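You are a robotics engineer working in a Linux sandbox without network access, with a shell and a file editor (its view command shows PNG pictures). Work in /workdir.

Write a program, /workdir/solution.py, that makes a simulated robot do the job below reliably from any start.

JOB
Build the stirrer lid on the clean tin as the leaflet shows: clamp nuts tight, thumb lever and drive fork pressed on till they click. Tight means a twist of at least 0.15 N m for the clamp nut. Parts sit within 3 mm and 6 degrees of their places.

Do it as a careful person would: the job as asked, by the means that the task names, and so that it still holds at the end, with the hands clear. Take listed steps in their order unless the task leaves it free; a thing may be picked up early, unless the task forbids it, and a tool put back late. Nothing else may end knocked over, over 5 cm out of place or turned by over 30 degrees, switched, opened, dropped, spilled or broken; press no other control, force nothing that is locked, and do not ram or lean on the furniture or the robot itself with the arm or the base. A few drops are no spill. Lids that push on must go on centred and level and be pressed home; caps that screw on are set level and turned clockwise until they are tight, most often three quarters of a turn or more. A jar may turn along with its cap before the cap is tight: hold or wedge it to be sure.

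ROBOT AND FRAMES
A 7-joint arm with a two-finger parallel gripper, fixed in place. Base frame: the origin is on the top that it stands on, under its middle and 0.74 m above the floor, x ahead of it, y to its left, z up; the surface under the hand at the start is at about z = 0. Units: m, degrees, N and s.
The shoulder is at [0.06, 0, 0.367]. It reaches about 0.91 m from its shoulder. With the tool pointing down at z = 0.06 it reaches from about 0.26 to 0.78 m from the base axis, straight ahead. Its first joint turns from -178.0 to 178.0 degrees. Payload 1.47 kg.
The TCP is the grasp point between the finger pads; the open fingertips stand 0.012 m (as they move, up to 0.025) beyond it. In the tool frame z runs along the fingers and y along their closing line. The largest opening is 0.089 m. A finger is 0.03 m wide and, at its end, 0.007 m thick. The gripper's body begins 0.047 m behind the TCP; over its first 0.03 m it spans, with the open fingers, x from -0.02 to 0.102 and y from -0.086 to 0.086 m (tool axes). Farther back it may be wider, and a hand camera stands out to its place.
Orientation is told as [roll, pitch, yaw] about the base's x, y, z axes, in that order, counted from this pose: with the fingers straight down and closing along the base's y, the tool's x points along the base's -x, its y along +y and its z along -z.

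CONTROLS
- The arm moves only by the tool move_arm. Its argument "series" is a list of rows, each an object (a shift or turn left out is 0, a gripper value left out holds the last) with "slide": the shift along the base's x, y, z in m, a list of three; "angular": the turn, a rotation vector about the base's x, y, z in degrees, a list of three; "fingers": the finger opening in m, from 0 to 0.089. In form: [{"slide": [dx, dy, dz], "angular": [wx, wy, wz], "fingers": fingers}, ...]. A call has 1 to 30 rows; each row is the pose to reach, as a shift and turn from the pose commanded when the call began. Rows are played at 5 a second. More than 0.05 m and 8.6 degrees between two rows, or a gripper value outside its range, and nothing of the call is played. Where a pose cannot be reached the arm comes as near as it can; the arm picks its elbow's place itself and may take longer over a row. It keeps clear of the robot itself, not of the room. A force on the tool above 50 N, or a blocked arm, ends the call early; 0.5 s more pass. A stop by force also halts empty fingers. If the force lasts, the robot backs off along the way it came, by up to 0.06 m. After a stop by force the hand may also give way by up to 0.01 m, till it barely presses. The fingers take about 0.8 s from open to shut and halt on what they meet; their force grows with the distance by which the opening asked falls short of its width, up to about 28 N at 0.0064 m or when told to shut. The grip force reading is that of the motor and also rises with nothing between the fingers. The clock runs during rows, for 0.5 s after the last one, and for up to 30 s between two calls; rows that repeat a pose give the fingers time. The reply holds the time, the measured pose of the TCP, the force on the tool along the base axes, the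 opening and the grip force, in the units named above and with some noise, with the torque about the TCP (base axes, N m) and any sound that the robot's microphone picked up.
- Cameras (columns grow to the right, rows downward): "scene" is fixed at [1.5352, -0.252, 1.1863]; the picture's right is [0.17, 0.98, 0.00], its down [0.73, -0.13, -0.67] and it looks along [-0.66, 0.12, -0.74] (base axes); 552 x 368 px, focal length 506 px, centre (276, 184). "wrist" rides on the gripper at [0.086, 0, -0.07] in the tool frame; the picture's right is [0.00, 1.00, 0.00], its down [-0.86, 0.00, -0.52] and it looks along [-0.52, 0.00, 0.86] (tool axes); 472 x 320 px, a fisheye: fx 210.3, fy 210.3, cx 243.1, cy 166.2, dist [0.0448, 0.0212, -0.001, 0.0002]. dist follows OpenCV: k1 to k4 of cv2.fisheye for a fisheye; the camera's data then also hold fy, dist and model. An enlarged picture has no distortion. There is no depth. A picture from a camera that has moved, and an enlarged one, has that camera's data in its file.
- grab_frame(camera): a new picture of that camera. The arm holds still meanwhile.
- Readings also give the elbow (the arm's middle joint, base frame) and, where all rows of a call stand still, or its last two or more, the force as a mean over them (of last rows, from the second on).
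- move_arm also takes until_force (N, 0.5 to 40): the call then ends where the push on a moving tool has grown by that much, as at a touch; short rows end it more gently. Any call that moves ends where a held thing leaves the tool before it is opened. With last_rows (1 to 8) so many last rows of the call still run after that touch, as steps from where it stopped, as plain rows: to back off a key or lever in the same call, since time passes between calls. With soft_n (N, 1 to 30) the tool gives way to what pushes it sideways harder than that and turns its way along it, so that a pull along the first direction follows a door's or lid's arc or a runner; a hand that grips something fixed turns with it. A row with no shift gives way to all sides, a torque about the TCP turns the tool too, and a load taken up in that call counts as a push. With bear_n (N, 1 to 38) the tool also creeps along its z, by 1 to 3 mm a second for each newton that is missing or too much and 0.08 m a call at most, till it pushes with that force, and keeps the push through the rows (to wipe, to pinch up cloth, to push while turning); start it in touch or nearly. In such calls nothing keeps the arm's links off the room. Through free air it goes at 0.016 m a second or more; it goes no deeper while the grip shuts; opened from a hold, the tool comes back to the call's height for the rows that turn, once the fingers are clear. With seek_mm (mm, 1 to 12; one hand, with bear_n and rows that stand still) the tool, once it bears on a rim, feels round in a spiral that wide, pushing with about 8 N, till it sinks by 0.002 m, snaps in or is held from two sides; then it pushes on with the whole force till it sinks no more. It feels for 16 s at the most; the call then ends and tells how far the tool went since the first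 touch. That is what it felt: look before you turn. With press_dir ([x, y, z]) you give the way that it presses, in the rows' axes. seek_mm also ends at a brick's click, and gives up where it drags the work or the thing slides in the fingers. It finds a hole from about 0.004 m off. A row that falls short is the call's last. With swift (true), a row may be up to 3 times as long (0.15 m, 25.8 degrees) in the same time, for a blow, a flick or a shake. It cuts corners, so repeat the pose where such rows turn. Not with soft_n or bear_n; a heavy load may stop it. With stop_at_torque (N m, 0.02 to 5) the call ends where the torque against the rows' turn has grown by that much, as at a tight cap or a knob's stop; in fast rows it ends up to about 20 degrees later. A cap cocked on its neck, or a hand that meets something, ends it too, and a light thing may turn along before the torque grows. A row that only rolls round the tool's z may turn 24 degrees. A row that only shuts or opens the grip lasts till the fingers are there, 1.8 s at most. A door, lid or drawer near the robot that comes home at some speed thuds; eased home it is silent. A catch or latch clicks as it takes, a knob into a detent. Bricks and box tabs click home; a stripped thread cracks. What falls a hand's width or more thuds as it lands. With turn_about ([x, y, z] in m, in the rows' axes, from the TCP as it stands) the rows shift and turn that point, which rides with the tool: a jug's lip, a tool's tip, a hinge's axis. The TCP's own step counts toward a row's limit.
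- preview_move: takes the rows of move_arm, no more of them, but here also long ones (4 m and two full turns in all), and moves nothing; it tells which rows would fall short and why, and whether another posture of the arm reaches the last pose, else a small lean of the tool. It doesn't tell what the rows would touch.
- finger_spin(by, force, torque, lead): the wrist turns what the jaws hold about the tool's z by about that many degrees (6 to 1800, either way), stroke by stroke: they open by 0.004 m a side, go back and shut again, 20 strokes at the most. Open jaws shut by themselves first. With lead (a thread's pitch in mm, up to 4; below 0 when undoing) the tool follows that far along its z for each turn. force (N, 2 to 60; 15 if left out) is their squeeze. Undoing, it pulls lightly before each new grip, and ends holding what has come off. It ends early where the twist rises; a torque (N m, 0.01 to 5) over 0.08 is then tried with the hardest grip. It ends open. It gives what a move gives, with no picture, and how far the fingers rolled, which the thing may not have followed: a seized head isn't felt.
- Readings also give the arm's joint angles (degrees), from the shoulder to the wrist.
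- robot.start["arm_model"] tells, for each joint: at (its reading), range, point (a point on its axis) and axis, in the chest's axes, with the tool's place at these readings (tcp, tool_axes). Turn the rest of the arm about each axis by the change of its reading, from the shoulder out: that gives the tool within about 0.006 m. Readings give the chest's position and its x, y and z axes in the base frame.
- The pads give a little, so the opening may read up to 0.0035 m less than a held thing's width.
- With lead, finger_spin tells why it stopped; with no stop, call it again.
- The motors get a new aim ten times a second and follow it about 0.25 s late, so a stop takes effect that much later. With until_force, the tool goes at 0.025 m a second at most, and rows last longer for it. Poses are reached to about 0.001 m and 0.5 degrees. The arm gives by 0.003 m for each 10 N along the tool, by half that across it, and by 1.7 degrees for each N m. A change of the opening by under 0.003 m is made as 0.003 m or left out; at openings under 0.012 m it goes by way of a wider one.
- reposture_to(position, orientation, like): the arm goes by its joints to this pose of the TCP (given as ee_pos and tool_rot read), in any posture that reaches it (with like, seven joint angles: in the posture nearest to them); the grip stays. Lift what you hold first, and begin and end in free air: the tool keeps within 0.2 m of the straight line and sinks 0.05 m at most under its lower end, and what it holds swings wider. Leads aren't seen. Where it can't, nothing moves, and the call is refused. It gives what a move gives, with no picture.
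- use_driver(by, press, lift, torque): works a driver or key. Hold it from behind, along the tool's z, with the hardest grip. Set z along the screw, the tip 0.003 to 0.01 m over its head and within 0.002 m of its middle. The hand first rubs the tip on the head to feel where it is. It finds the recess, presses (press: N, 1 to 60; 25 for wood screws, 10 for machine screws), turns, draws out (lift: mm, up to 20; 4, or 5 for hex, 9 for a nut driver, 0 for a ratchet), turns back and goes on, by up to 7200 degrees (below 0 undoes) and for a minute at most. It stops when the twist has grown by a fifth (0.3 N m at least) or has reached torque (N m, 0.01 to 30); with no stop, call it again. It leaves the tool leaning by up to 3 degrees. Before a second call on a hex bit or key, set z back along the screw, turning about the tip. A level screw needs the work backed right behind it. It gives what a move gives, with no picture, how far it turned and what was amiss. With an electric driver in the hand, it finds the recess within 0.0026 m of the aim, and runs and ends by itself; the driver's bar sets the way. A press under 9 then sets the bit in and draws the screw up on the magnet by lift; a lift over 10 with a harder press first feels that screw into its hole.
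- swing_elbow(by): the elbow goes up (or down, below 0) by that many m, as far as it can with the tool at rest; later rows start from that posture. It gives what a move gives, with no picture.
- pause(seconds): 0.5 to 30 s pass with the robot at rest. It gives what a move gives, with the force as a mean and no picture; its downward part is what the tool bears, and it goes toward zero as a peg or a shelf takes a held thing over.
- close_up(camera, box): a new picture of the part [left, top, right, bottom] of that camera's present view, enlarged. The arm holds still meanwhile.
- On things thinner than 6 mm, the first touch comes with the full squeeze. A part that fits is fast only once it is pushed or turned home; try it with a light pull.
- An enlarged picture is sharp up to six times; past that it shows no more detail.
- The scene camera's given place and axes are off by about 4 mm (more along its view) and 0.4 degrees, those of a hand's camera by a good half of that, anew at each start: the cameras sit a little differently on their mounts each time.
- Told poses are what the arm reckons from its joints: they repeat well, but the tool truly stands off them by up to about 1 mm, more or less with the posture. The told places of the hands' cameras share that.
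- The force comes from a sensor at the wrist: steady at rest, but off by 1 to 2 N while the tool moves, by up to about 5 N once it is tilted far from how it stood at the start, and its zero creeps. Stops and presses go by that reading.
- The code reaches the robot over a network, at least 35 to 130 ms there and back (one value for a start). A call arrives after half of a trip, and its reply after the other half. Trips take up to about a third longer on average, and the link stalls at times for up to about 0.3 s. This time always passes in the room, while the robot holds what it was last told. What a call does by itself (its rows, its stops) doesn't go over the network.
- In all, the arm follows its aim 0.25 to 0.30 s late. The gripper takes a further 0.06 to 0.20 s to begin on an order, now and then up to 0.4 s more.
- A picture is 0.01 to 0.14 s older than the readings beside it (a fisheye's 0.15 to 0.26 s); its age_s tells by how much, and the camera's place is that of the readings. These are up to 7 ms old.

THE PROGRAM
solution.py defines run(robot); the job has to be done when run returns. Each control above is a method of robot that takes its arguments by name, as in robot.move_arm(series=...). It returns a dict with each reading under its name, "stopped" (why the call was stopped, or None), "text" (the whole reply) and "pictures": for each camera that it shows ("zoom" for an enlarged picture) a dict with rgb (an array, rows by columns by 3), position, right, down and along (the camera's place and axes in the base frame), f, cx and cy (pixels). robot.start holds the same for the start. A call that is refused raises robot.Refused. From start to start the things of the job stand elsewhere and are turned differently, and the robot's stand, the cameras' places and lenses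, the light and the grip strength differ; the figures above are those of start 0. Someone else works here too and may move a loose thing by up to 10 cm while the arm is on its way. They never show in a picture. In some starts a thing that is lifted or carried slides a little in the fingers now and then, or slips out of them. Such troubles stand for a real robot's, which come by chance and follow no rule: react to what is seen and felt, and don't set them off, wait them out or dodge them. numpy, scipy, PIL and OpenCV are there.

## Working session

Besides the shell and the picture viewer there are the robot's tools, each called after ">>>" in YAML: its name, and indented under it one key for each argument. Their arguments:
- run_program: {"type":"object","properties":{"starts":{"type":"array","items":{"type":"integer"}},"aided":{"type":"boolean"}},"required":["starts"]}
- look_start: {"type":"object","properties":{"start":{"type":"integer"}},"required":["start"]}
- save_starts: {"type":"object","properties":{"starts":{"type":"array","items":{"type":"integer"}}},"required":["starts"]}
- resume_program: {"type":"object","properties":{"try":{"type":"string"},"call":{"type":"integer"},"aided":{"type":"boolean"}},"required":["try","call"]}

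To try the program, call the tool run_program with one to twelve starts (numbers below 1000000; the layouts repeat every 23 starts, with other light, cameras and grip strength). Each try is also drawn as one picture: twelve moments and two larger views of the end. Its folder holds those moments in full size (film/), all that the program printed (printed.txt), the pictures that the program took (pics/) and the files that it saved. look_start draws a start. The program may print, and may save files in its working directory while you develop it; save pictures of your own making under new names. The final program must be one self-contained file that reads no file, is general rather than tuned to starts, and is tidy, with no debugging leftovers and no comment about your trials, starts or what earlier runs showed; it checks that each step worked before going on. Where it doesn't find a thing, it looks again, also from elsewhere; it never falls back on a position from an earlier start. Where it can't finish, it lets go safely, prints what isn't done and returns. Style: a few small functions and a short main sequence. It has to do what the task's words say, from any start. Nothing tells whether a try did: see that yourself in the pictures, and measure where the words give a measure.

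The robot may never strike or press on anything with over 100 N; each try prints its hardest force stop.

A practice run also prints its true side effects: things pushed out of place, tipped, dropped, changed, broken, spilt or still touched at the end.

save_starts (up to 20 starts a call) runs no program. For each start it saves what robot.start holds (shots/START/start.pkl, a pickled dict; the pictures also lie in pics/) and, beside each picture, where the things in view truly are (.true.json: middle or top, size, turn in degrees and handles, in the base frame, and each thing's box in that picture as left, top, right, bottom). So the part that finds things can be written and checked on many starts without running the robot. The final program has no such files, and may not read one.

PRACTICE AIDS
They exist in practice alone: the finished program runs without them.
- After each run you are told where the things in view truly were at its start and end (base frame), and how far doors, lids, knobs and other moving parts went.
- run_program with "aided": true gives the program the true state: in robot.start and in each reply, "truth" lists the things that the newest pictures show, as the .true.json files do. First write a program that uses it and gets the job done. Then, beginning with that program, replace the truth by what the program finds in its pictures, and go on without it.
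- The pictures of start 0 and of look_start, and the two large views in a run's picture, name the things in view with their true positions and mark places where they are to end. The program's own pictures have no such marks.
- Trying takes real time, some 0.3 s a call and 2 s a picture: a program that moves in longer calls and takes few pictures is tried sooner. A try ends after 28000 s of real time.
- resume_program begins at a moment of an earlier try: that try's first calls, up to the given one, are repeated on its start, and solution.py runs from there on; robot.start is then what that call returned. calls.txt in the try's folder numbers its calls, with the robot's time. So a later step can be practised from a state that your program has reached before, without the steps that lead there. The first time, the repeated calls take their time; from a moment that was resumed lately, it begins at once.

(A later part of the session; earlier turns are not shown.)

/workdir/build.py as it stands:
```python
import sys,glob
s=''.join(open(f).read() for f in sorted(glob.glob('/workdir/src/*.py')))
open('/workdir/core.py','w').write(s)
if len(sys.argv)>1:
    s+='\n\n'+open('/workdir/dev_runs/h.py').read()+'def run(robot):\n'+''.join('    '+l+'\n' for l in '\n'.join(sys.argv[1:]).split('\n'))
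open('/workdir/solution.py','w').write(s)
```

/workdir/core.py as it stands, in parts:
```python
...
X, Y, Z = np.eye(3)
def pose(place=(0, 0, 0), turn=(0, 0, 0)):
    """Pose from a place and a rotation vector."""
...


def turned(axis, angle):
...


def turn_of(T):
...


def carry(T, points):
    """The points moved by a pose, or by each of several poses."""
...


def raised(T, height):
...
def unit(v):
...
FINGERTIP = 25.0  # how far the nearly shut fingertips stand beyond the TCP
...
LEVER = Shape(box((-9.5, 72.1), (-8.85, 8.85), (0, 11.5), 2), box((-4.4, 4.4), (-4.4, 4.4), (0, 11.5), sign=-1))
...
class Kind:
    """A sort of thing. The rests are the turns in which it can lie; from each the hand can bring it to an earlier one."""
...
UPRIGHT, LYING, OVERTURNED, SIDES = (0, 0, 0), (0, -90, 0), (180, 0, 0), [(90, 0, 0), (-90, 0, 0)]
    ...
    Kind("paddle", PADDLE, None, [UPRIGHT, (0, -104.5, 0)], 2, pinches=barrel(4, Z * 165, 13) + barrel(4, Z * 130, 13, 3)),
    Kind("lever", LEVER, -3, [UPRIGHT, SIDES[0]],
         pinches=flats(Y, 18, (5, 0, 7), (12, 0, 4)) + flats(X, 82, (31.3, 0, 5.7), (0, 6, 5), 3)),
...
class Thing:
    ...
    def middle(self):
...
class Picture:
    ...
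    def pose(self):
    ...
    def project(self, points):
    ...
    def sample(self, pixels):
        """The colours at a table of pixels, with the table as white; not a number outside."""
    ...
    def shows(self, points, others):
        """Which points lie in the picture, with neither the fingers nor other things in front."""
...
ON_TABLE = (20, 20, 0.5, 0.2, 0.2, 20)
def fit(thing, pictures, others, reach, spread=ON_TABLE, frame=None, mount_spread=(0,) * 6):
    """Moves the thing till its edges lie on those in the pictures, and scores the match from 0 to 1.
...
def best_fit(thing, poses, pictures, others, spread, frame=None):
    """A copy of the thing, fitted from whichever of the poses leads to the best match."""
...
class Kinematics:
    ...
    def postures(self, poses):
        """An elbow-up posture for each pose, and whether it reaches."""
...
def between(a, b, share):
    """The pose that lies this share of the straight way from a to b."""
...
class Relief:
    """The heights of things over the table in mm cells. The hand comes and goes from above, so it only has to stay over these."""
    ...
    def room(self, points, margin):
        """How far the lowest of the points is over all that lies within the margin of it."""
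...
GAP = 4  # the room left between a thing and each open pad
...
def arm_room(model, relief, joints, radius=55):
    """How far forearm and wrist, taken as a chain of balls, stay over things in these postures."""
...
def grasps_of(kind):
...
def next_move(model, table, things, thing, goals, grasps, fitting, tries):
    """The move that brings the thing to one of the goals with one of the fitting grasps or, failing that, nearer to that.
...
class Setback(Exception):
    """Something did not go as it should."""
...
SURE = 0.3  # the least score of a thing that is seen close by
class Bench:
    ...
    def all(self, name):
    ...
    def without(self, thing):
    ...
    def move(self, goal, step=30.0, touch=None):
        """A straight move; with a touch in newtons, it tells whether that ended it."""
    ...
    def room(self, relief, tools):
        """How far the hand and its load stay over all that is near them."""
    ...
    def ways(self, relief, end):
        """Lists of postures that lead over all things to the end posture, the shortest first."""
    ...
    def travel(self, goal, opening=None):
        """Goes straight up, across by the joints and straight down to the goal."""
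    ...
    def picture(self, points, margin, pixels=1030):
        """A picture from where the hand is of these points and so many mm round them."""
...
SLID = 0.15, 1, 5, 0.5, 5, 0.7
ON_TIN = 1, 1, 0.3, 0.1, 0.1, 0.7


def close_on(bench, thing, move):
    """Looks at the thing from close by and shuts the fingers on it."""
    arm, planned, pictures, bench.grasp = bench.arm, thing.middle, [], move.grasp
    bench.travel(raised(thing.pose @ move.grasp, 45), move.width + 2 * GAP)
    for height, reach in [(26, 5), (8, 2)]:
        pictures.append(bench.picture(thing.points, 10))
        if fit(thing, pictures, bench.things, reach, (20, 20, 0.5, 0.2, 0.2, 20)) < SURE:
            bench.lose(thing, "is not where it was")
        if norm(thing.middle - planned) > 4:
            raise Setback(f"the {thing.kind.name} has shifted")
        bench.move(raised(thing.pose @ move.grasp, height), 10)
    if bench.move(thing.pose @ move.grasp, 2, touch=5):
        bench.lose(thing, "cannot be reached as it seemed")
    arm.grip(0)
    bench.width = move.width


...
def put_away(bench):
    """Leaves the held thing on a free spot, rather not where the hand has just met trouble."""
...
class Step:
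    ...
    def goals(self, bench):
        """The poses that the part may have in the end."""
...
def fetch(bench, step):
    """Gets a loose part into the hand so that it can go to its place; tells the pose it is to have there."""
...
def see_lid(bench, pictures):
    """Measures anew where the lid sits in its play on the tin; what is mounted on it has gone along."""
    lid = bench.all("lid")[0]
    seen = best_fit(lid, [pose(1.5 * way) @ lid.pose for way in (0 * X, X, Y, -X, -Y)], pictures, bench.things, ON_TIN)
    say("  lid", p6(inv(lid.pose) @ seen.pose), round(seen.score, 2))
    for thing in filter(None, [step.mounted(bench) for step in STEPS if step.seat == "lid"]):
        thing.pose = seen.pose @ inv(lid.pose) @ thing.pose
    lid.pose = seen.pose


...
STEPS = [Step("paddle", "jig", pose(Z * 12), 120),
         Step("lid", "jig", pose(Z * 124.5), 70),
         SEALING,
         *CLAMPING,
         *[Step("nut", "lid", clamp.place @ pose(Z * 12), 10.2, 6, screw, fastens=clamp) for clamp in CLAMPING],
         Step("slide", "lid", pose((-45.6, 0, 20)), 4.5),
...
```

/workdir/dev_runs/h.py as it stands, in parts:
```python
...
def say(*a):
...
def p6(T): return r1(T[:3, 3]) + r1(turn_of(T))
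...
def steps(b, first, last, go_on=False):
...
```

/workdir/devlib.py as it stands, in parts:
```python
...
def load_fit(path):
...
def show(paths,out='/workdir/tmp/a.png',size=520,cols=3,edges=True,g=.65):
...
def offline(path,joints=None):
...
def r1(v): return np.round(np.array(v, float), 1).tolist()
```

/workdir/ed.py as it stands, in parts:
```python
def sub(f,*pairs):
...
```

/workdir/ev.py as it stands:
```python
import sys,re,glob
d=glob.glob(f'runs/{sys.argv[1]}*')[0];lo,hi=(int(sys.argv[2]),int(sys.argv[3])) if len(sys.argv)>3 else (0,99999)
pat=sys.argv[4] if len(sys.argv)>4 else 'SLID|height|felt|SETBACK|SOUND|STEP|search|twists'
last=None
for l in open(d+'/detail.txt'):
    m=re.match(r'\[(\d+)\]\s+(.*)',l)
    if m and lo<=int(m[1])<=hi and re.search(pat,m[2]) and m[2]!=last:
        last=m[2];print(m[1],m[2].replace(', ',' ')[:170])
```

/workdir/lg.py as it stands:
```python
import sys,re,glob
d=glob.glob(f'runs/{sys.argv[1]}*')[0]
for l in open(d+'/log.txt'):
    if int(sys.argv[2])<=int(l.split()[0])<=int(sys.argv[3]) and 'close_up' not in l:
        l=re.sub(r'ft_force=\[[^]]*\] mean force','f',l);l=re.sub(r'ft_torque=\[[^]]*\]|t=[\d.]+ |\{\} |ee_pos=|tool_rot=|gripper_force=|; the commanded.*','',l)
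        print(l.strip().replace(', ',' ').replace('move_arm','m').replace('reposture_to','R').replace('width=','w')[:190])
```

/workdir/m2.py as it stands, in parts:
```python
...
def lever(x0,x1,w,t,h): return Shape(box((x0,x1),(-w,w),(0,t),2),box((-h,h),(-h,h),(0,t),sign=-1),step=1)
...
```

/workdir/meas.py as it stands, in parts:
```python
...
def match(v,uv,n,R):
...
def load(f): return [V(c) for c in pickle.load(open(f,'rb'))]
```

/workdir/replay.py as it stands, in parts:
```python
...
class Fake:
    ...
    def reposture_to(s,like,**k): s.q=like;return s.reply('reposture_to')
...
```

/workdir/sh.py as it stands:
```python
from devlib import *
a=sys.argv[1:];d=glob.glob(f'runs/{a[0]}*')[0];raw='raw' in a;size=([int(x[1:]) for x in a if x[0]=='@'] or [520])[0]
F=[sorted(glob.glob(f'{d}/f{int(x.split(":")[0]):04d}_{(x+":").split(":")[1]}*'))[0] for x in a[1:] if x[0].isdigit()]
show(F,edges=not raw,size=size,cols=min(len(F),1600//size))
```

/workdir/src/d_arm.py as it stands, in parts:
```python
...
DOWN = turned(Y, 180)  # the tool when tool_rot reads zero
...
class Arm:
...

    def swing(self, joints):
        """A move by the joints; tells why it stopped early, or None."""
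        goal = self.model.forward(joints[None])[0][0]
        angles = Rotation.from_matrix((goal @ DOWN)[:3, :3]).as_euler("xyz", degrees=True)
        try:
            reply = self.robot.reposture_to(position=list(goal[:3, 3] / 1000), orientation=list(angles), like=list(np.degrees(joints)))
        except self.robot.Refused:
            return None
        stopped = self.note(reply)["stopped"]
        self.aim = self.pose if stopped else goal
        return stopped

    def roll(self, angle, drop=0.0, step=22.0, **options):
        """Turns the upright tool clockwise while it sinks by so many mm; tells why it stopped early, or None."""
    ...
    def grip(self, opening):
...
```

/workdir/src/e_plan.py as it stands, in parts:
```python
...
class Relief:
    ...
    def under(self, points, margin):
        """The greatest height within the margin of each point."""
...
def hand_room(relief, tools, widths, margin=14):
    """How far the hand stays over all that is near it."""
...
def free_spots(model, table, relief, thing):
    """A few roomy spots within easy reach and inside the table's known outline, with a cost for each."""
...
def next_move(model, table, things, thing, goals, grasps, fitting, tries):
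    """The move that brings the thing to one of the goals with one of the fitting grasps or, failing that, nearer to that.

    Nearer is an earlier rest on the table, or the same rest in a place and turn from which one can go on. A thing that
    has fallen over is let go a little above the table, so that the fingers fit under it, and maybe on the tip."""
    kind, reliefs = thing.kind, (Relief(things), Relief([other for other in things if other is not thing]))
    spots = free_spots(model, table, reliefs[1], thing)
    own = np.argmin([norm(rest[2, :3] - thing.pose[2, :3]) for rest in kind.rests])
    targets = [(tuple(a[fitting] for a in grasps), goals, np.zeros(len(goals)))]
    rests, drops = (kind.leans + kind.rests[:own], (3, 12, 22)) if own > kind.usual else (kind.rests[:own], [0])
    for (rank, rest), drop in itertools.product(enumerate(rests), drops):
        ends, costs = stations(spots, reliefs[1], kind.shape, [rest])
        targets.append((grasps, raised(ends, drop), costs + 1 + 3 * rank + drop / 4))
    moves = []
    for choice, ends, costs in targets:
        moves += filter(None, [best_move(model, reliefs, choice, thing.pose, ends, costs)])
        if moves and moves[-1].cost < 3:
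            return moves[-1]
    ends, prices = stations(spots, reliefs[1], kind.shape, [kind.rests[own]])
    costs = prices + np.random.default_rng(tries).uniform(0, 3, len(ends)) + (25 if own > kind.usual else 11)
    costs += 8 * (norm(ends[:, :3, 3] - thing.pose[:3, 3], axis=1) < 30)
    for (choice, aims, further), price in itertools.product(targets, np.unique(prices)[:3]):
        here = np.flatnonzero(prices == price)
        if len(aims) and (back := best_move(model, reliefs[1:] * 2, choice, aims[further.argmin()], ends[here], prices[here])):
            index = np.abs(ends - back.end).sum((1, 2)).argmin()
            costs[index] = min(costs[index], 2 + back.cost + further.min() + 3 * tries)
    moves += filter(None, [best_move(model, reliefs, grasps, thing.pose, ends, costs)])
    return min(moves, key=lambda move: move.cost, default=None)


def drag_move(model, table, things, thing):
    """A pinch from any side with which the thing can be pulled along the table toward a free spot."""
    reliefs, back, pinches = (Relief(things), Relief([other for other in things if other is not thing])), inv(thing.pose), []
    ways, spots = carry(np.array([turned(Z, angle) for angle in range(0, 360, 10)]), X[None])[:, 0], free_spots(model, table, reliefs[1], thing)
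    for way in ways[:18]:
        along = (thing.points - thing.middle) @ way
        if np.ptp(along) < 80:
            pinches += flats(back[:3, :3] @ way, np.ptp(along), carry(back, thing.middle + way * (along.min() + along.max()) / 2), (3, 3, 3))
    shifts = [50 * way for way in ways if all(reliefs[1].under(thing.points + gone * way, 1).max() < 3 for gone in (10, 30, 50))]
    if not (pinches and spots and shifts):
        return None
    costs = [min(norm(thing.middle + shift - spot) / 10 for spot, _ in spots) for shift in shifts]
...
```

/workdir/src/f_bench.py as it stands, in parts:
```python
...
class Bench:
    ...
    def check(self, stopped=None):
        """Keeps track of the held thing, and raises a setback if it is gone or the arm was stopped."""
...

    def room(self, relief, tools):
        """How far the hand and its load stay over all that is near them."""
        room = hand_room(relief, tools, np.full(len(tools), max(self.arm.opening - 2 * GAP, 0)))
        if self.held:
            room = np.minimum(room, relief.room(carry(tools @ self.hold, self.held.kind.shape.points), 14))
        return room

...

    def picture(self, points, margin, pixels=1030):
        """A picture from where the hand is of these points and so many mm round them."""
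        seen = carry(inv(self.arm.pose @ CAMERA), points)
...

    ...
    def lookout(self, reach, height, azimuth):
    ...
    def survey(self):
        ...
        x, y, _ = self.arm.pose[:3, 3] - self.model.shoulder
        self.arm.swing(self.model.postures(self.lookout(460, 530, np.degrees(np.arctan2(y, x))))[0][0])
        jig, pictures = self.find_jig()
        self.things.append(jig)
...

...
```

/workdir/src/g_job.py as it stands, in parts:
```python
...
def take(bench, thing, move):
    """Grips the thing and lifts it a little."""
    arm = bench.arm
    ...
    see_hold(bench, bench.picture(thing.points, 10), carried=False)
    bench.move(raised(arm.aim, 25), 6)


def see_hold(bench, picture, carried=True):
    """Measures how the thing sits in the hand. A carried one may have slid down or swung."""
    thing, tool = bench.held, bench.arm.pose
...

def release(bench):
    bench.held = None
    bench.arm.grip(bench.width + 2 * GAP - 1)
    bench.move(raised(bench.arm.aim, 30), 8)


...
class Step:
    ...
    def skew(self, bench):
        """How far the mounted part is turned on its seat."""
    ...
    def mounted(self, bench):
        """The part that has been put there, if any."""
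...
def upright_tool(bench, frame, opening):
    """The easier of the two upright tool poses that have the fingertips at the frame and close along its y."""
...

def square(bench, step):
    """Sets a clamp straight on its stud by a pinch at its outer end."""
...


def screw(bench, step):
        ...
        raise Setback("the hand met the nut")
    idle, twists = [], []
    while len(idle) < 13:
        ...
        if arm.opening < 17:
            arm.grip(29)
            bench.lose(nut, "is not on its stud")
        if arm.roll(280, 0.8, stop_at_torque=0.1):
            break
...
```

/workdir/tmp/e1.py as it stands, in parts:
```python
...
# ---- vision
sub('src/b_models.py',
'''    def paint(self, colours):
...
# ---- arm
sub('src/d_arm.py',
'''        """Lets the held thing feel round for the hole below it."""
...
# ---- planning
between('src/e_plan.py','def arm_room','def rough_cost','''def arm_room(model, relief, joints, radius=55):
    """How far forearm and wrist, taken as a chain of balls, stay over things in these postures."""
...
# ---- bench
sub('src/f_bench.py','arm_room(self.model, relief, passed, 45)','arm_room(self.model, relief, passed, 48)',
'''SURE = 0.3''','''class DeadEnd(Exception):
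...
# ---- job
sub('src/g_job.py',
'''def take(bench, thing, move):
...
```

```bash
cd /workdir && python3 build.py && cat > tmp/noway.py <<'E'
from devlib import *
import core
from core import *
b=offline('runs/026_start26/st2.pkl');st=STEPS[2];t=b.all('seal')[0];goals=st.goals(b)
g=grasps_of(t.kind)
m=next_move(b.model,b.table,b.things,t,goals,g,np.ones(len(g[0]),bool),0)
print(m.cost,r1(m.end[:3,3]))
b.held,b.hold,b.width=t,inv(m.grasp),m.width;b.arm.opening=19.5
T=raised(t.pose@m.grasp,55);q=b.model.postures(T)[0][0];b.arm.joints=q;b.arm.pose=b.arm.aim=T
relief=Relief(b.without(t))
def over(h,aside=0): return raised(m.end,st.entry+h)@inv(b.hold)@pose(aside*Y)
lift=25+max(8-b.room(relief,np.array([over(25,a) for a in (0,12,25)])).min(),0)
goal=over(lift,25);ov=raised(goal,max(30-b.room(relief,goal[None])[0],0))
print(lift,r1(goal[:3,3]),r1(ov[:3,3]))
for name,T in [('end',m.end@m.grasp),('ov',ov),('ov25',raised(ov,25)),('ov75',raised(ov,75))]:
    e,r=b.model.postures(T);print(name,r,r1(np.degrees(e[0])),arm_room(b.model,relief,e,48),arm_room(b.model,relief,e,55),b.room(relief,T[None]), len(list(itertools.islice(b.ways(relief,e[0]),3))))
print(r1(np.degrees(q)),[(x.kind.name,r1(x.middle)) for x in b.things[1:4]])
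E
./py tmp/noway.py
```

```text
1.7746783507106205 [529.3, -106.4, 157.5]
25 [516.0, -127.6, 253.7] [516.0, -127.6, 255.9]
end [ True] [-15.1, 25.9, 0.1, 103.8, 5.3, 69.2, 12.6] [209.88255742] [202.88255742] [-35.25034507] 0
ov [ True] [-17.7, 19.9, 0.1, 101.3, 4.2, 77.9, 11.1] [274.96575556] [267.96575556] [30.] 3
ov25 [ True] [-17.8, 18.5, 0.1, 99.1, 4.2, 81.6, 11.3] [299.99318192] [292.99318192] [55.] 3
ov75 [ True] [-17.8, 16.6, 0.1, 93.5, 4.1, 89.1, 11.8] [350.04685055] [262.93487428] [105.] 3
[8.8, 15.1, -1.3, 146.4, -52.3, 24.2, -49.8] [('jig', [521.5, -98.7, 73.3]), ('leaflet', [597.6, -580.5, 133.2]), ('lid', [511.0, -88.0, 151.3])]
```

```bash
cd /workdir && awk -F'[][]' '$2>=1178 && $2<=1275' runs/026_start25/detail.txt | grep -v -E "WATCH" | cut -c1-175 | head -50;  python3 lg.py 026_start25 1204 1212
```

```text
[1178]   lid [0.2, -0.0, -0.2, -0.0, 0.0, 0.0] 0.64
[1178] INSPECT spring [-0.0, 0.4, 0.8] [0.7, -1.1, 0.0] 0.72
[1178]   fit seal n2 s0.78 d[-0.0, -0.3, 0.3] r[0.0, -0.3, 0.1] at[529.7, -36.3, 164.4]
[1178] DONE 12 spring 2351s [0.0, -0.4, 0.8, 0.0, -0.0, 180.0]
[1178] STEP 13 lever
[1178]   plan lever [785.0, -39.3, 4.5] c3.7 w18 t13/13 to[508.4, -14.7, 168.2] at[-28.9, 0.0, 20.3]
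[1179]   grip 26.0 -> 25.6 0.0N f[-0.4, -0.8, -1.2]
[1184]   fit lever n1 s0.79 d[-0.5, 0.9, -0.0] r[0.0, -0.0, 0.0] at[784.5, -38.4, 4.4]
[1187]   fit lever n2 s0.85 d[0.0, 0.0, -0.1] r[0.0, -0.0, 0.0] at[784.5, -38.3, 4.4]
[1189]   line 5 left[0.4, 0.1, -0.5] f[-0.4, -0.9, -0.7] w25.6  
[1190]   grip 0.0 -> 18.1 27.4N f[-0.4, -0.9, -0.7]
[1192]   fit lever n1 s0.75 d[0.5, -0.6, 0.2] r[0.0, -0.4, -0.2] at[784.3, -37.9, 4.2] hand
[1202]   fit lid n1 s0.39 d[0.1, 0.4, 0.0] r[0.0, 0.0, -0.1] at[511.3, -17.3, 150.6]
[1202]   fit lever n1 s0.75 d[0.0, 0.6, 0.1] r[0.0, -0.3, 0.1] at[468.2, -8.8, 207.9] hand
[1205]   fit lid n2 s0.46 d[-0.0, -0.1, 0.1] r[0.0, 0.0, -0.2] at[511.3, -17.4, 150.7]
[1205]   fit lever n1 s0.74 d[-0.0, 0.3, 0.1] r[-0.0, -0.2, 0.0] at[487.3, 8.8, 208.1] hand
[1208]   fit lid n3 s0.50 d[-0.0, 0.0, 0.1] r[0.0, -0.0, -0.0] at[511.2, -17.4, 150.7]
[1208]   fit lever n1 s0.75 d[0.4, -0.1, 0.1] r[-0.0, -0.2, 0.0] at[487.0, 8.9, 193.3] hand
[1209]   line  left[-0.1, -0.6, -0.3] f[-0.2, -0.7, -0.9] w18.1  
[1210]   line 4 left[0.4, 0.2, 11.2] f[-0.3, -0.7, -0.1] w18.1 stopped in row 6: the force on 
[1210] height 7.2
[1211] STOP 
[1211] felt 6.7 [6.6, 4.7]
[1211] SETBACK the lever has slipped past its place
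[1212]   line  left[-0.4, 1.6, -3.5] f[-0.3, -0.8, -0.8] w18.1  
[1218]   fit lever n1 s0.76 d[-0.8, -0.7, 0.1] r[-0.0, -0.2, 0.0] at[579.9, 141.4, 30.5] hand
[1220]   line 3 left[0.4, -0.2, 2.8] f[-0.2, -1.3, -0.2] w18.1 stopped in row 12: the force o 
[1221]   grip 25.0 -> 24.8 0.0N f[-0.3, -0.9, -0.8]
[1222]   plan lever [580.0, 140.0, 5.7] c0.4 w18 t0/0 to[508.6, -14.4, 168.4] at[-26.3, 0.0, 23.2]
[1224]   grip 26.0 -> 24.8 0.1N f[-0.1, -0.6, -1.0]
[1228]   fit lever n1 s0.80 d[0.3, 0.6, -0.1] r[0.0, -0.0, -0.1] at[580.3, 140.6, 5.7]
[1231]   fit lever n2 s0.83 d[-0.0, -0.3, -0.3] r[0.1, -0.0, -0.0] at[580.2, 140.4, 5.4]
[1232]   line  left[0.7, -0.5, -0.1] f[-0.2, -0.5, -0.9] w24.8  
[1233]   line 5 left[0.0, 0.5, 0.5] f[-0.3, -0.5, -0.8] w24.8  
[1234]   grip 0.0 -> 18.1 28.2N f[-0.3, -0.4, -0.7]
[1236]   fit lever n1 s0.71 d[-0.7, -0.8, -0.4] r[-0.0, 0.9, -0.6] at[579.9, 141.8, 5.5] hand
[1237]   line  left[-0.5, -0.1, -0.5] f[-0.2, -0.7, -1.0] w18.1  
[1242]   line  left[0.5, 0.2, 0.4] f[-0.2, -0.6, -1.2] w18.1  
[1246]   fit lid n1 s0.36 d[1.0, -0.4, -0.0] r[0.0, 0.0, 0.9] at[512.3, -17.8, 150.7]
[1246]   fit lever n1 s0.73 d[0.8, 0.9, -0.2] r[0.0, 0.4, 0.4] at[468.4, -8.3, 208.4] hand
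[1249]   fit lid n2 s0.46 d[0.2, -0.0, 0.0] r[0.0, -0.0, 0.5] at[512.5, -17.8, 150.7]
[1249]   fit lever n1 s0.70 d[-0.3, 0.0, -0.1] r[0.0, 0.1, 0.0] at[488.6, 7.7, 208.1] hand
[1252]   fit lid n3 s0.48 d[0.1, -0.1, 0.1] r[-0.0, -0.0, 0.3] at[512.6, -17.8, 150.8]
[1252]   fit lever n1 s0.70 d[0.2, 0.1, 0.1] r[0.0, -0.1, 0.0] at[487.8, 7.6, 193.1] hand
[1254]   line 4 left[0.7, -0.1, 12.8] f[-0.4, -0.4, -0.5] w18.1 stopped in row 5: the force on 
[1254] height 8.7
[1255] STOP stopped in row 2: it sank and bears again, or is held from two sides; the commanded pose is now the measured o
[1255] felt 1.2 [-0.7, -0.5]
[1256]   grip 25.0 -> 24.8 0.1N f[-0.4, -0.6, -0.8]
[1257]   line  left[0.6, 0.4, -0.1] f[-0.3, -0.7, -0.7] w24.8  
1206 m rows=4 [503.4 -8.7 219.5] [0.0 14.0 132.6] f=[-0.17 -0.7 -0.93]  w18.1 27.8
1209 m rows=3 [503.8 -9.5 212.0] [0.0 14.0 132.6] f=[-0.21 -0.73 -0.88]  w18.1 27.9
1210 m {'until_force': 4} rows=14 [504.2 -9.3 209.0] [0.0 14.0 132.7] ft_force=[-0.3 -0.7 -0.1]  w18.1 27.8 STOP stopped in row 6: the force on the tool changed by as much as was asked
1211 m {'bear_n': 6 'seek_mm': 4 'press_dir': [0 0 -1]} rows=2 [495.9 -6.9 208.5] [0.1 14.4 131.8] f=[-1.56 -1.21 5.24]  w18.1 27.6
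1212 m rows=4 [495.5 -5.3 236.8] [0.1 14.1 131.9] f=[-0.27 -0.81 -0.78]  w18.1 28.1
```

```bash
cd /workdir && ./py sh.py 026_start25 1192:lever 1202:lever 1205:lever 1208:lever @400
```

```text
(no output)
```

View /workdir/tmp/a.png

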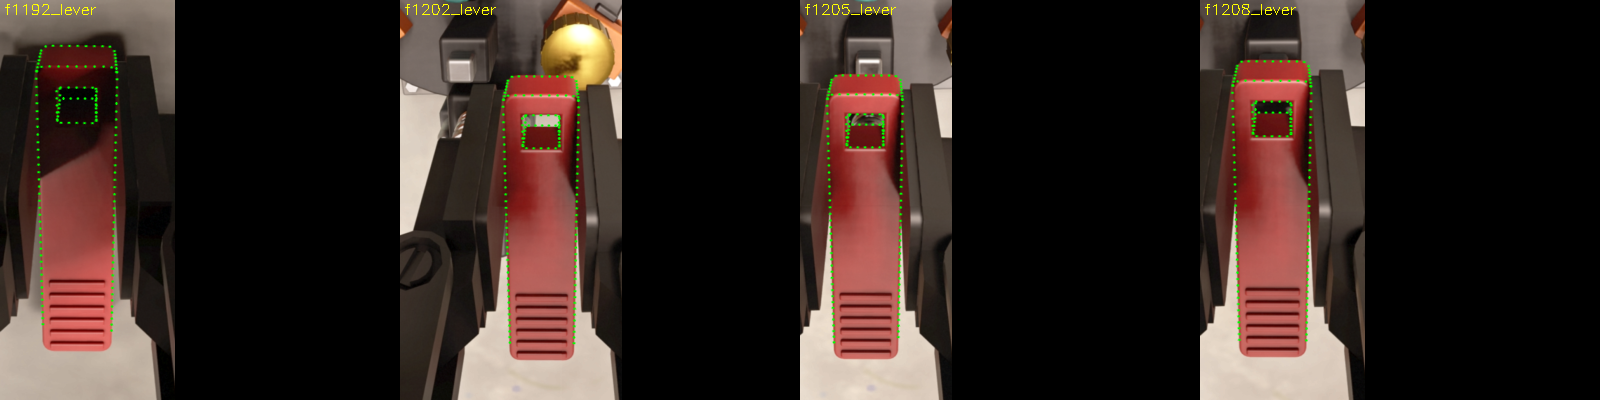

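```bash
cd /workdir && cat > t_ribs.py <<'E'
from devlib import *
import core
from core import *
for f in sorted(glob.glob('runs/02[3-6]_start*/f*_lever.pkl')):
    if '026_start1/' in f: continue
    try: p,t,T0,oth=load_fit(f)
    except Exception as e: continue
    if abs(t.pose[2,2])<.99 or t.middle[2]>12 or p.opening<20: continue
    r=[]
    for a,b in ((46,68),(12,34)):
        line=carry(t.pose,np.linspace((a,0,5.75),(b,0,5.75),50))+6*Z
        s=p.shows(line,[]);v=p.sample(p.project(line)[None])[0,s,0]
        r.append(f"{s.mean():.1f} {np.abs(np.diff(v,2)).mean():.4f} {np.abs(np.diff(v)).mean():.4f} {np.abs(v[4:]+v[:-4]-2*v[2:-2]).mean():.4f}")
    print(f[5:],*r,sep=' | ')
E
./py t_ribs.py
```

```text
023_start0/f1044_lever.pkl | 1.0 0.3631 0.2743 0.8189 | 1.0 0.0179 0.0175 0.0314
023_start0/f1047_lever.pkl | 1.0 0.3713 0.3083 0.8641 | 1.0 0.0268 0.0248 0.0382
023_start2/f1041_lever.pkl | 1.0 0.4352 0.3000 0.8776 | 1.0 0.0251 0.0161 0.0304
023_start2/f1044_lever.pkl | 1.0 0.4541 0.3033 0.9415 | 1.0 0.0263 0.0167 0.0348
023_start3/f1074_lever.pkl | 1.0 0.3690 0.2163 0.5655 | 1.0 0.0149 0.0136 0.0342
023_start3/f1077_lever.pkl | 1.0 0.3407 0.1997 0.5638 | 1.0 0.0117 0.0103 0.0191
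023_start4/f1059_lever.pkl | 1.0 0.3371 0.2025 0.5170 | 1.0 0.0265 0.0173 0.0334
023_start4/f1062_lever.pkl | 1.0 0.4029 0.2368 0.5982 | 1.0 0.0296 0.0214 0.0392
023_start5/f1478_lever.pkl | 1.0 0.4101 0.2360 0.6020 | 1.0 0.0373 0.0308 0.0454
023_start5/f1481_lever.pkl | 1.0 0.4228 0.2365 0.6053 | 1.0 0.0445 0.0374 0.0537
023_start5/f1525_lever.pkl | 1.0 0.3869 0.2223 0.6085 | 1.0 0.0655 0.0370 0.0519
023_start5/f1528_lever.pkl | 1.0 0.5604 0.3124 0.7626 | 1.0 0.0818 0.0565 0.1024
025_start1/f1127_lever.pkl | 1.0 0.3264 0.2210 0.6977 | 1.0 0.0249 0.0190 0.0307
025_start1/f1278_lever.pkl | 1.0 0.2755 0.2624 0.7693 | 1.0 0.0140 0.0082 0.0163
025_start1/f1281_lever.pkl | 1.0 0.2482 0.2843 0.7928 | 1.0 0.0125 0.0092 0.0220
025_start11/f1045_lever.pkl | 1.0 0.3220 0.2940 0.8996 | 1.0 0.0146 0.0095 0.0185
025_start23/f6046_lever.pkl | 1.0 0.3774 0.2677 0.8138 | 1.0 0.0468 0.0332 0.0737
025_start23/f6105_lever.pkl | 1.0 0.0308 0.0218 0.0525 | 1.0 0.0352 0.0208 0.0362
025_start27/f1893_lever.pkl | 1.0 0.1774 0.1968 0.5232 | 1.0 0.0190 0.0131 0.0264
025_start29/f2875_lever.pkl | 1.0 0.2975 0.2635 0.8160 | 1.0 0.0197 0.0137 0.0287
025_start7/f1054_lever.pkl | 1.0 0.1999 0.2063 0.5148 | 1.0 0.0387 0.0283 0.0486
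025_start8/f1034_lever.pkl | 1.0 0.3063 0.2765 0.8595 | 1.0 0.0075 0.0056 0.0085
025_start8/f1037_lever.pkl | 1.0 0.2984 0.2839 0.8704 | 1.0 0.0069 0.0050 0.0102
026_start25/f1184_lever.pkl | 1.0 0.4584 0.2864 0.9509 | 1.0 0.0080 0.0096 0.0107
026_start25/f1187_lever.pkl | 1.0 0.4782 0.2802 1.0231 | 1.0 0.0136 0.0097 0.0164
026_start25/f1228_lever.pkl | 1.0 0.4311 0.3472 1.0050 | 1.0 0.0050 0.0035 0.0081
026_start25/f1231_lever.pkl | 1.0 0.4500 0.3271 1.0594 | 1.0 0.0067 0.0047 0.0098
026_start26/f1056_lever.pkl | 1.0 0.2882 0.1847 0.4619 | 1.0 0.0349 0.0230 0.0619
026_start26/f1059_lever.pkl | 1.0 0.2932 0.1915 0.5036 | 1.0 0.0336 0.0210 0.0365
026_start28/f1065_lever.pkl | 1.0 0.4801 0.2596 0.6306 | 1.0 0.0191 0.0236 0.0246
026_start28/f1068_lever.pkl | 1.0 0.2418 0.1578 0.5098 | 1.0 0.0248 0.0339 0.0491
026_start7/f1320_lever.pkl | 1.0 0.1925 0.1929 0.4905 | 1.0 0.0391 0.0290 0.0464
026_start7/f1323_lever.pkl | 1.0 0.2117 0.2109 0.5185 | 1.0 0.0295 0.0280 0.0484
026_start9/f1159_lever.pkl | 1.0 0.2745 0.2476 0.5515 | 1.0 0.0385 0.0262 0.0410
026_start9/f1162_lever.pkl | 1.0 0.2581 0.2279 0.5177 | 1.0 0.0504 0.0330 0.0587
```

```bash
cd /workdir && cp -r src tmp/src_026 && python3 - <<'E'
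from ed import *
sub('src/b_models.py','Kind("lever", LEVER, -3, [UPRIGHT, SIDES[0]],','Kind("lever", LEVER, -3, [UPRIGHT, *SIDES, OVERTURNED],')
between('src/g_job.py','def close_on(','    if bench.move(thing.pose @ move.grasp, 2, touch=5):','''def see_face(lever, picture):
    """The lever has the same outline upside down; only its ribs tell which face is turned to the camera."""
    facing = lever.pose[:3, 2] @ unit(picture.eye - lever.middle)
    line = carry(lever.pose, np.linspace((46, 0, 5.75), (68, 0, 5.75), 50) + 6 * np.sign(facing) * Z)
    if abs(facing) > 0.3 and picture.shows(line, []).all():
        ribbed = np.abs(np.diff(picture.sample(picture.project(line)[None])[0, :, 0])).mean() > 0.1
        if ribbed != (facing > 0):
            lever.pose = lever.pose @ pose(Z * 11.5, OVERTURNED)


def see_closely(bench, thing, pictures, reach):
    """Measures where the thing lies; it may be a little way off from where it seemed, or end for end."""
    starts = [pose(thing.middle + 4 * way, Z * angle) @ pose(-thing.middle) @ thing.pose for way in AROUND for angle in (0, 180)]
    fit(thing, pictures, bench.things, reach)
    if (other := best_fit(thing, starts, pictures, bench.things, ON_TABLE)).score > thing.score + 0.04:
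        say("OTHER", p6(inv(thing.pose) @ other.pose), round(other.score, 2))
        thing.pose, thing.score = other.pose, other.score
    if thing.score < SURE:
        bench.lose(thing, "is not where it was")
    if thing.kind.name == "lever":
        see_face(thing, pictures[0])


def close_on(bench, thing, move):
    """Looks at the thing from close by and shuts the fingers on it."""
    arm, planned, pictures, bench.grasp = bench.arm, Thing(thing.kind, thing.pose), [], move.grasp
    bench.travel(raised(thing.pose @ move.grasp, 45), move.width + 2 * GAP)
    for height, reach in [(26, 5), (8, 2)]:
        pictures.append(bench.picture(thing.points, 10))
        see_closely(bench, thing, pictures, reach)
        if norm(thing.middle - planned.middle) > 4 or norm(turn_of(thing.pose @ inv(planned.pose))) > 60:
            raise Setback(f"the {thing.kind.name} lies otherwise than it seemed")
        bench.move(raised(thing.pose @ move.grasp, height), 10)
''')
sub('src/g_job.py','for way in (0 * X, X, Y, -X, -Y)]','for way in AROUND]',
'ON_TIN = 1, 1, 0.3, 0.1, 0.1, 0.7\n','ON_TIN = 1, 1, 0.3, 0.1, 0.1, 0.7\nAROUND = 0 * X, X, Y, -X, -Y\n')
E
python3 build.py && cat > t_close.py <<'E'
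from devlib import *
import core,re
from core import *
core.say=lambda *a:None; core.p6=lambda T:0
class B:
    def lose(s,t,w): s.lost=True
n=0;T=0
for d in sorted(glob.glob(sys.argv[1])):
    for l in open(d+'/detail.txt'):
        m=re.match(r'\[(\d+)\]   fit (\w+) n1 s([\d.]+) .*\]$',l.strip())
        if not m: continue
        F=glob.glob(f'{d}/f{int(m[1]):04d}_{m[2]}.pkl')
        if not F: continue
        p,t,T0,oth=load_fit(F[0])
        if m[2]=='lid' and t.pose[2,3]>100: continue
        u=Thing(t.kind,T0);b=B();b.things=oth+[u];t0=time.time();see_closely(b,u,[p],5);T+=time.time()-t0;n+=1
        a=norm(turn_of(u.pose@inv(t.pose)));s=norm(u.middle-t.middle)
        if s>.6 or a>20 or u.score>float(m[3])+.05: print(F[0][5:],m[3],round(u.score,2),round(s,1),round(a))
print(n,T/n)
E
./py t_close.py 'runs/026_start*' & ./py t_close.py 'runs/025_start*' > tmp/o2.txt; wait; cat tmp/o2.txt
```

```text
026_start1/f1071_spring.pkl 0.56 0.71 1.9 2
026_start1/f1120_lever.pkl 0.56 0.81 5.1 180
026_start1/f1165_lever.pkl 0.56 0.76 1.5 180
026_start1/f1209_lever.pkl 0.70 0.81 0.5 180
026_start1/f1256_lever.pkl 0.57 0.77 1.3 180
026_start1/f1300_lever.pkl 0.69 0.82 0.3 180
026_start1/f1347_lever.pkl 0.65 0.77 0.5 180
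026_start1/f1391_lever.pkl 0.69 0.81 0.5 180
026_start1/f1437_lever.pkl 0.67 0.79 0.4 180
026_start26/f1014_spring.pkl 0.66 0.73 0.6 2
026_start28/f0130_lid.pkl 0.40 0.57 1.1 1
026_start28/f1065_lever.pkl 0.38 0.78 2.1 4
026_start7/f0155_jig.pkl 0.24 0.24 1.3 0
026_start9/f0208_lid.pkl 0.39 0.7 2.2 0
026_start9/f0509_nut.pkl 0.33 0.7 2.2 8
172 0.29472654503445295
025_start1/f0324_clamp.pkl 0.30 0.81 0.7 10
025_start1/f1077_spring.pkl 0.58 0.72 1.9 180
025_start1/f1127_lever.pkl 0.56 0.77 5.3 0
025_start1/f1206_lever.pkl 0.56 0.0 0.0 180
025_start11/f0689_nut.pkl 0.61 0.66 0.4 3
025_start23/f2221_nut.pkl 0.68 0.74 0.2 1
025_start23/f5964_spring.pkl 0.48 0.57 4.2 179
025_start23/f6004_spring.pkl 0.61 0.69 2.3 179
025_start23/f6105_lever.pkl 0.79 0.79 0.0 180
025_start23/f6180_lever.pkl 0.68 0.69 0.0 180
025_start23/f6256_lever.pkl 0.71 0.71 0.0 180
025_start27/f0192_seal.pkl 0.20 0.81 5.2 177
025_start29/f1020_nut.pkl 0.16 0.37 6.0 5
025_start29/f2811_spring.pkl 0.64 0.74 0.7 180
025_start7/f0964_slide.pkl 0.66 0.71 0.6 180
205 0.2380897359150212
```

```bash
cd /workdir && ./py - <<'E'
from devlib import *
show(['runs/025_start1/f1206_lever.pkl','runs/025_start23/f6105_lever.pkl','runs/025_start23/f6180_lever.pkl','runs/025_start23/f6256_lever.pkl'],size=400,cols=4)
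E
python3 ev.py 025_start1 1140 1230 'lever|SETB' | head -20
```

```text
1144 fit lever n1 s0.65 d[-0.2 0.1 0.0] r[-0.0 -0.0 0.1] at[433.3 22.9 206.2] hand
1147 fit lever n1 s0.65 d[0.2 -0.1 -0.3] r[-0.0 0.7 0.1] at[451.5 41.3 208.6] hand
1150 fit lever n1 s0.66 d[-0.6 0.2 -0.1] r[-0.0 0.3 0.1] at[452.3 41.2 193.5] hand
1162 INSPECT lever [1.1 0.0 0.7] [0.5 -1.1 -2.1] 0.3
1168 INSPECT lever [0.9 -1.1 -1.8] [0.1 -0.2 -0.5] 0.33
1201 SETBACK the lever does not click
1201 plan lever [453.1 41.7 175.1] c0.6 w18 t13/13 to[475.0 19.4 169.3] at[-25.9 0.0 17.3]
1206 fit lever n1 s0.56 d[0.4 -0.5 0.1] r[0.0 0.0 0.3] at[453.4 41.2 175.2]
1209 fit lever n2 s0.55 d[0.0 0.0 -0.1] r[0.0 0.0 0.0] at[453.5 41.2 175.1]
1213 SETBACK the lever was missed by the grip
1229 search lever []
```

View /workdir/tmp/a.png

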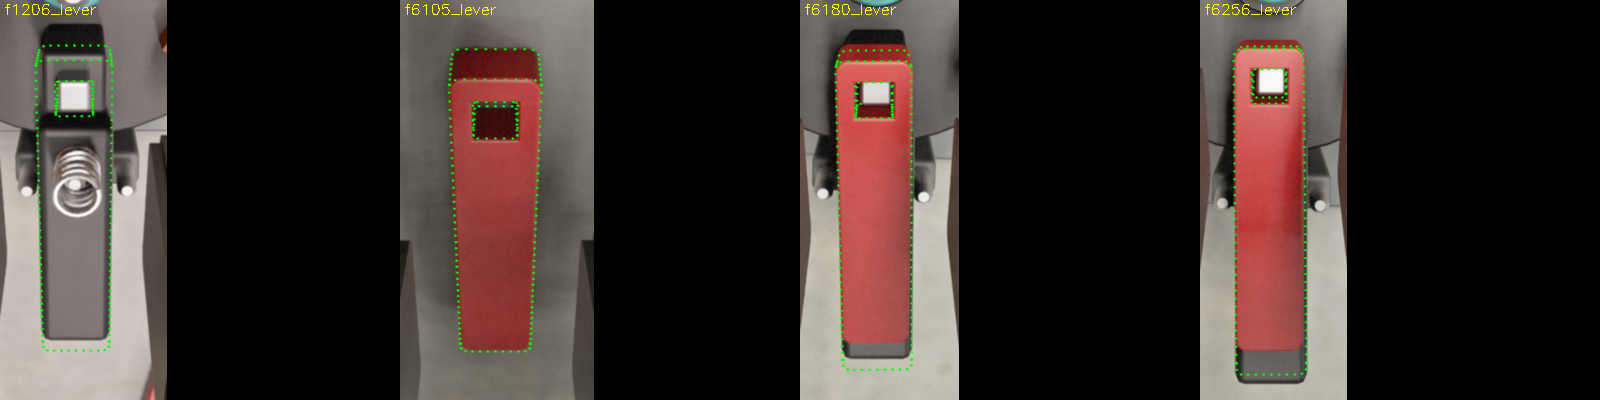

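```bash
cd /workdir && python3 - <<'E'
from ed import *
between('src/f_bench.py','    def swing(self, joints):','    def picture(','''    def swing(self, joints, splits=2):
        """A move by the joints, in shorter legs if it is refused; tells whether the arm took up that posture."""
        try:
            self.check(self.arm.swing(joints))
        except self.arm.robot.Refused:
            return splits > 0 and self.swing((self.arm.joints + joints) / 2, splits - 1) and self.swing(joints, splits - 1)
        return np.abs(self.arm.joints - joints).max() < 0.15

    def travel(self, goal, opening=None):
        """Goes straight up, across by the joints and straight down to the goal; higher if it finds no way."""
        relief, over, least = Relief(self.without(self.held)), goal, 0
        for attempt in range(6):
            lift, drop = np.maximum(30 - self.room(relief, np.array([self.arm.pose, over]), 14 + 2 * attempt), least)
            if lift > 2:
                self.move(raised(self.arm.aim, lift))
            if opening is not None and attempt == 0 and abs(opening - self.arm.opening) > 1:
                self.arm.grip(opening)
            ends, reached = self.model.postures(over := raised(over, drop))
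            way = next(itertools.islice(self.ways(relief, ends[0]), attempt, None), []) if reached[0] else []
            all(map(self.swing, way))
            if norm((self.arm.pose - over)[:3] * (300, 300, 300, 1)) < 20:
                return self.move(goal)
            least = 25 * (not way and attempt < 3)
        raise Setback("the arm finds no way")

''')
sub('src/f_bench.py','''    def room(self, relief, tools):
        """How far the hand and its load stay over all that is near them."""
        room = hand_room(relief, tools, np.full(len(tools), max(self.arm.opening - 2 * GAP, 0)))
        if self.held:
            room = np.minimum(room, relief.room(carry(tools @ self.hold, self.held.kind.shape.points), 14))''',
'''    def room(self, relief, tools, margin=14):
        """How far the hand and its load stay over all that is near them."""
        room = hand_room(relief, tools, np.full(len(tools), max(self.arm.opening - 2 * GAP, 0)), margin)
        if self.held:
            room = np.minimum(room, relief.room(carry(tools @ self.hold, self.held.kind.shape.points), margin))''',
'self.arm.swing(self.model.postures(self.lookout(460','self.swing(self.model.postures(self.lookout(460')
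sub('src/d_arm.py','''        try:
            reply = self.robot.reposture_to(position=list(goal[:3, 3] / 1000), orientation=list(angles), like=list(np.degrees(joints)))
        except self.robot.Refused:
            return None
''','''        reply = self.robot.reposture_to(position=list(goal[:3, 3] / 1000), orientation=list(angles), like=list(np.degrees(joints)))
''')
sub('src/e_plan.py','''    ways, spots = carry(np.array([turned(Z, angle) for angle in range(0, 360, 10)]), X[None])[:, 0], free_spots(model, table, reliefs[1], thing)
    for way in ways[:18]:''','''    spots = free_spots(model, table, reliefs[1], thing)
    for way in COMPASS[:18]:''','for way in ways if all','for way in COMPASS if all',
'GAP = 4 ','COMPASS = [carry(turned(Z, angle), X) for angle in range(0, 360, 10)]\nGAP = 4 ')
sub('src/g_job.py','''    """Grips the thing and lifts it a little."""''','''    """Grips the thing and lifts it a little, and out from under the plate of the robot's stand."""''',
'''    bench.move(raised(arm.aim, 25), 6)
''','''    bench.move(raised(arm.aim, 25), 6)
    if Relief(bench.all("stand")).under(thing.points, 8).any():
        relief, shifts = Relief(bench.without(thing)), [gone * way for gone in (15, 30, 50, 80) for way in COMPASS]
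        bench.move(pose(max(shifts, key=lambda shift: relief.room(thing.points + shift, 10) > 0)) @ arm.aim, 6, touch=5)
''',
'''def release(bench):
    bench.held = None
    bench.arm.grip(bench.width + 2 * GAP - 1)
''','''def release(bench, opening=None):
    bench.held = None
    bench.arm.grip(opening or bench.width + 2 * GAP - 1)
''')
between('src/g_job.py','def square(','    idle, twists = [], []','''def surround_nut(bench, step, twist):
    """Lowers the open fingers round the nut, with the last joint at this angle."""
    tool = pose(np.r_[step.goals(bench)[0, :2, 3], step.mounted(bench).pose[2, 3] + 18.5 + FINGERTIP]) @ DOWN
    tool = tool @ turned(Z, twist - np.degrees(bench.model.postures(tool)[0][0, 6]))
    bench.travel(raised(tool, 20), 29)
    if bench.move(tool, 2, touch=5):
        raise Setback("the hand met the nut")


def square(bench, step):
    """Sets the clamp under the nut straight by a pinch at its outer end; a nut that is down is eased first."""
    if step.height(bench, step.mounted(bench)) < 2:
        surround_nut(bench, step, 90)
        bench.arm.grip(0)
        bench.arm.roll(-200, -0.5, step=10)
        release(bench, 29)
    tool = upright_tool(bench, step.fastens.goals(bench)[0] @ pose((28, 0, 4.5)), 16)
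    bench.travel(raised(tool, 15), 27)
    if not bench.move(tool, 2, touch=5):
        bench.arm.grip(0)
    release(bench, 27)


def screw(bench, step):
    """Runs the nut down stroke by stroke on a straight clamp, and then tightens it in small steps."""
    arm, nut = bench.arm, step.mounted(bench)
    if abs(step.fastens.skew(bench)) > 1.5:
        square(bench, step)
    surround_nut(bench, step, -150)
''')
sub('src/g_job.py','''    arm.grip(29)
    bench.move(raised(arm.aim, 30), 8)
    if np.sort''','''    release(bench, 29)
    if np.sort''')
E
cat >> dev_runs/h.py <<'E'
def unsquared(b):
    """practice only: the first nut of the next step is tightened without squaring"""
    G = globals(); _square = G['square']; first = [1]
    def square(bench, step):
        if first[0]: first[0] = 0; say('NOT SQUARED'); return
        _square(bench, step)
    G['square'] = square
E
grep -n "SKEW" runs/026_start2[568]/detail.txt runs/026_start[79]/detail.txt | cut -d: -f1,3 | sed 's/runs.026_//;s/.detail.txt//' | tr '\n' ' '; python3 -c "
import pickle
for s in (25,26,28,7,9): print(s,pickle.load(open(f'/workdir/runs/026_start{s}/st10.pkl','rb'))['n'])"
```

```text
start25:[606] SKEW 1.0 0.82 start25:[653] SKEW 1.3 0.79 start25:[719] SKEW -1.5 0.75 start25:[765] SKEW -2.0 0.74 start25:[855] SKEW -1.1 0.71 start25:[904] SKEW 0.4 0.79 start25:[996] SKEW 4.3 0.73 start25:[1054] SKEW -0.7 0.74 start25:[1057] SKEWTEST start25:[1072] SKEW -0.1 0.74 start25:[1092] SKEW -0.3 0.79 start26:[525] SKEW 0.5 0.81 start26:[572] SKEW 0.3 0.77 start26:[639] SKEW -0.8 0.75 start26:[687] SKEW -0.6 0.78 start26:[751] SKEW 2.0 0.69 start26:[800] SKEW 3.7 0.69 start26:[875] SKEW 4.8 0.76 start26:[930] SKEW -1.2 0.72 start26:[933] SKEWTEST start26:[948] SKEW -1.2 0.81 start26:[966] SKEW -1.1 0.78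 start28:[525] SKEW 1.4 0.76 start28:[570] SKEW 0.0 0.8 start28:[635] SKEW 0.4 0.81 start28:[684] SKEW 0.1 0.78 start28:[750] SKEW -1.2 0.75 start28:[799] SKEW 0.5 0.75 start28:[889] SKEW -0.2 0.76 start28:[938] SKEW -1.0 0.74 start28:[941] SKEWTEST start28:[956] SKEW -0.1 0.79 start28:[974] SKEW -0.5 0.83 start7:[673] SKEW -2.6 0.79 start7:[729] SKEW -3.6 0.77 start7:[841] SKEW 3.7 0.75 start7:[898] SKEW -0.4 0.78 start7:[991] SKEW 0.9 0.74 start7:[1038] SKEW 1.4 0.75 start7:[1129] SKEW 4.1 0.74 start7:[1183] SKEW 0.5 0.74 start7:[1185] SKEWTEST start7:[1200] SKEW 0.4 0.8 start7:[1219] SKEW -0.1 0.78 start9:[576] SKEW -0.5 0.74 start9:[624] SKEW -1.3 0.75 start9:[690] SKEW 2.5 0.76 start9:[746] SKEW -1.5 0.74 start9:[837] SKEW -0.9 0.71 start9:[886] SKEW -0.3 0.7 start9:[981] SKEW -0.7 0.73 start9:[1028] SKEW -1.4 0.7 start9:[1031] SKEWTEST start9:[1046] SKEW -1.2 0.74 start9:[1067] SKEW -1.7 0.82 25 904
26 809
28 799
7 1038
9 886
```

```bash
cd /workdir && cat >> dev_runs/h.py <<'E'
def turn_lever_over(b):
    G = globals(); _see = G['see_face']; G['see_face'] = lambda *a: None
    t = b.all('lever')[0]; t.pose = t.pose @ pose(Z * 11.5, OVERTURNED); say('TURNING OVER')
    try: fetch(b, STEPS[13]); put_away(b)
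    except Setback as e: say('harness setback', e)
    G['see_face'] = _see; say('TURNED OVER')
E
python3 build.py "b=restore(robot,'/workdir/runs/026_start9/st10.pkl'); skew_test(b); unsquared(b); steps(b,10,11); turn_lever_over(b); steps(b,11,15)"; sed -n 884,888p runs/026_start9/calls.txt; python3 lg.py 026_start9 883 888
```

```text
884 1237.5 s reposture_to
885 1238.7 s move_arm
886 1238.8 s close_up
887 1243.2 s move_arm
888 1245.1 s reposture_to
884 R rows=0 [524.6 6.4 258.7] [0.2 -14.8 179.8] ft_force=[-0.4 -0.4 0.2]  w28.4 0.1
885 m rows=3 [524.5 6.4 258.8] [0.2 -14.8 179.7] f=[-0.38 -0.24 0.26]  w28.4 0.1
887 m rows=1 [524.5 6.4 258.8] [0.2 -14.8 179.7] f=[-0.37 -0.23 0.25]  w28.4 0.0
888 R rows=0 [345.0 3.9 309.7] [0.2 -14.6 179.8] ft_force=[-0.4 -0.1 0.1]  w28.4 0.1
```

>>> resume_program:
  try: "026_start9"
  call: 886

```text
start 9: the program ran to its end; ended at 2320 s after 852 calls; force stops 1, the hardest at 50 N; side effects: none; picture: runs/029_start9/film.png
truly, at the start (base frame, m): stirrer paddle middle [0.263, 0.077, 0.092], turned -132.0 degrees; stirrer lid middle [0.81, -0.215, 0.027], turned 169.0 degrees; shaft seal middle [0.359, 0.123, 0.007], turned -58.0 degrees; rim clamp middle [0.328, 0.26, 0.007], turned -50.0 degrees; rim clamp middle [0.378, 0.183, 0.007], turned 80.0 degrees; rim clamp middle [0.575, 0.09, 0.007], turned 86.0 degrees; rim clamp middle [0.248, 0.254, 0.007], turned -17.0 degrees; pouring slide middle [0.797, -0.007, 0.012], turned -158.0 degrees; lever spring middle [0.602, 0.139, 0.009], turned -10.0 degrees; clamp nut middle [0.539, 0.162, 0.011], turned 68.0 degrees; clamp nut middle [0.356, -0.036, 0.011], turned -28.0 degrees; clamp nut middle [0.208, 0.178, 0.011], turned -89.0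 degrees; clamp nut middle [0.508, 0.251, 0.011], turned 94.0 degrees; thumb lever middle [0.329, -0.111, 0.006], turned -162.0 degrees; drive fork middle [0.672, -0.116, 0.008], turned -82.0 degrees; clamp rest middle [0.389, 0.29, 0.006], turned 135.0 degrees
truly, at the end (base frame, m): stirrer paddle middle [0.495, -0.001, 0.104], turned 133.0 degrees; stirrer lid middle [0.476, 0.019, 0.152], turned 133.0 degrees; shaft seal middle [0.495, -0.001, 0.166], turned -176.0 degrees; rim clamp middle [0.444, -0.008, 0.14], turned -173.0 degrees; rim clamp middle [0.505, 0.049, 0.14], turned 76.0 degrees; rim clamp middle [0.545, 0.006, 0.14], turned 7.0 degrees; rim clamp middle [0.483, -0.05, 0.14], turned -103.0 degrees; pouring slide middle [0.525, -0.035, 0.157], turned 133.0 degrees; clamp nut middle [0.538, 0.005, 0.166], turned 142.0 degrees; clamp nut middle [0.503, 0.042, 0.166], turned 157.0 degrees; clamp nut middle [0.45, -0.007, 0.166], turned -39.0 degrees; clamp nut middle [0.485, -0.044, 0.166], turned -128.0 degrees; thumb lever middle [0.582, 0.149, 0.006], turned 0.0 degrees; drive fork middle [0.672, -0.116, 0.008], turned -82.0 degrees; clamp rest middle [0.389, 0.29, 0.006], turned 135.0 degrees
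Trying again: the clamp has turned under its nut.
done 1084 1631
Trying again: the lever lies otherwise than it seemed.
Trying again: the lever lies otherwise than it seemed.
Trying again: the lever lies otherwise than it seemed.
Trying again: the lever lies otherwise than it seemed.
Trying again: the lever lies otherwise than it seemed.
Trying again: the lever lies otherwise than it seemed.
Trying again: the lever lies otherwise than it seemed.
Trying again: the lever lies otherwise than it seemed.
step 13 failed DeadEnd('the lever does not come to its place') 1738
```

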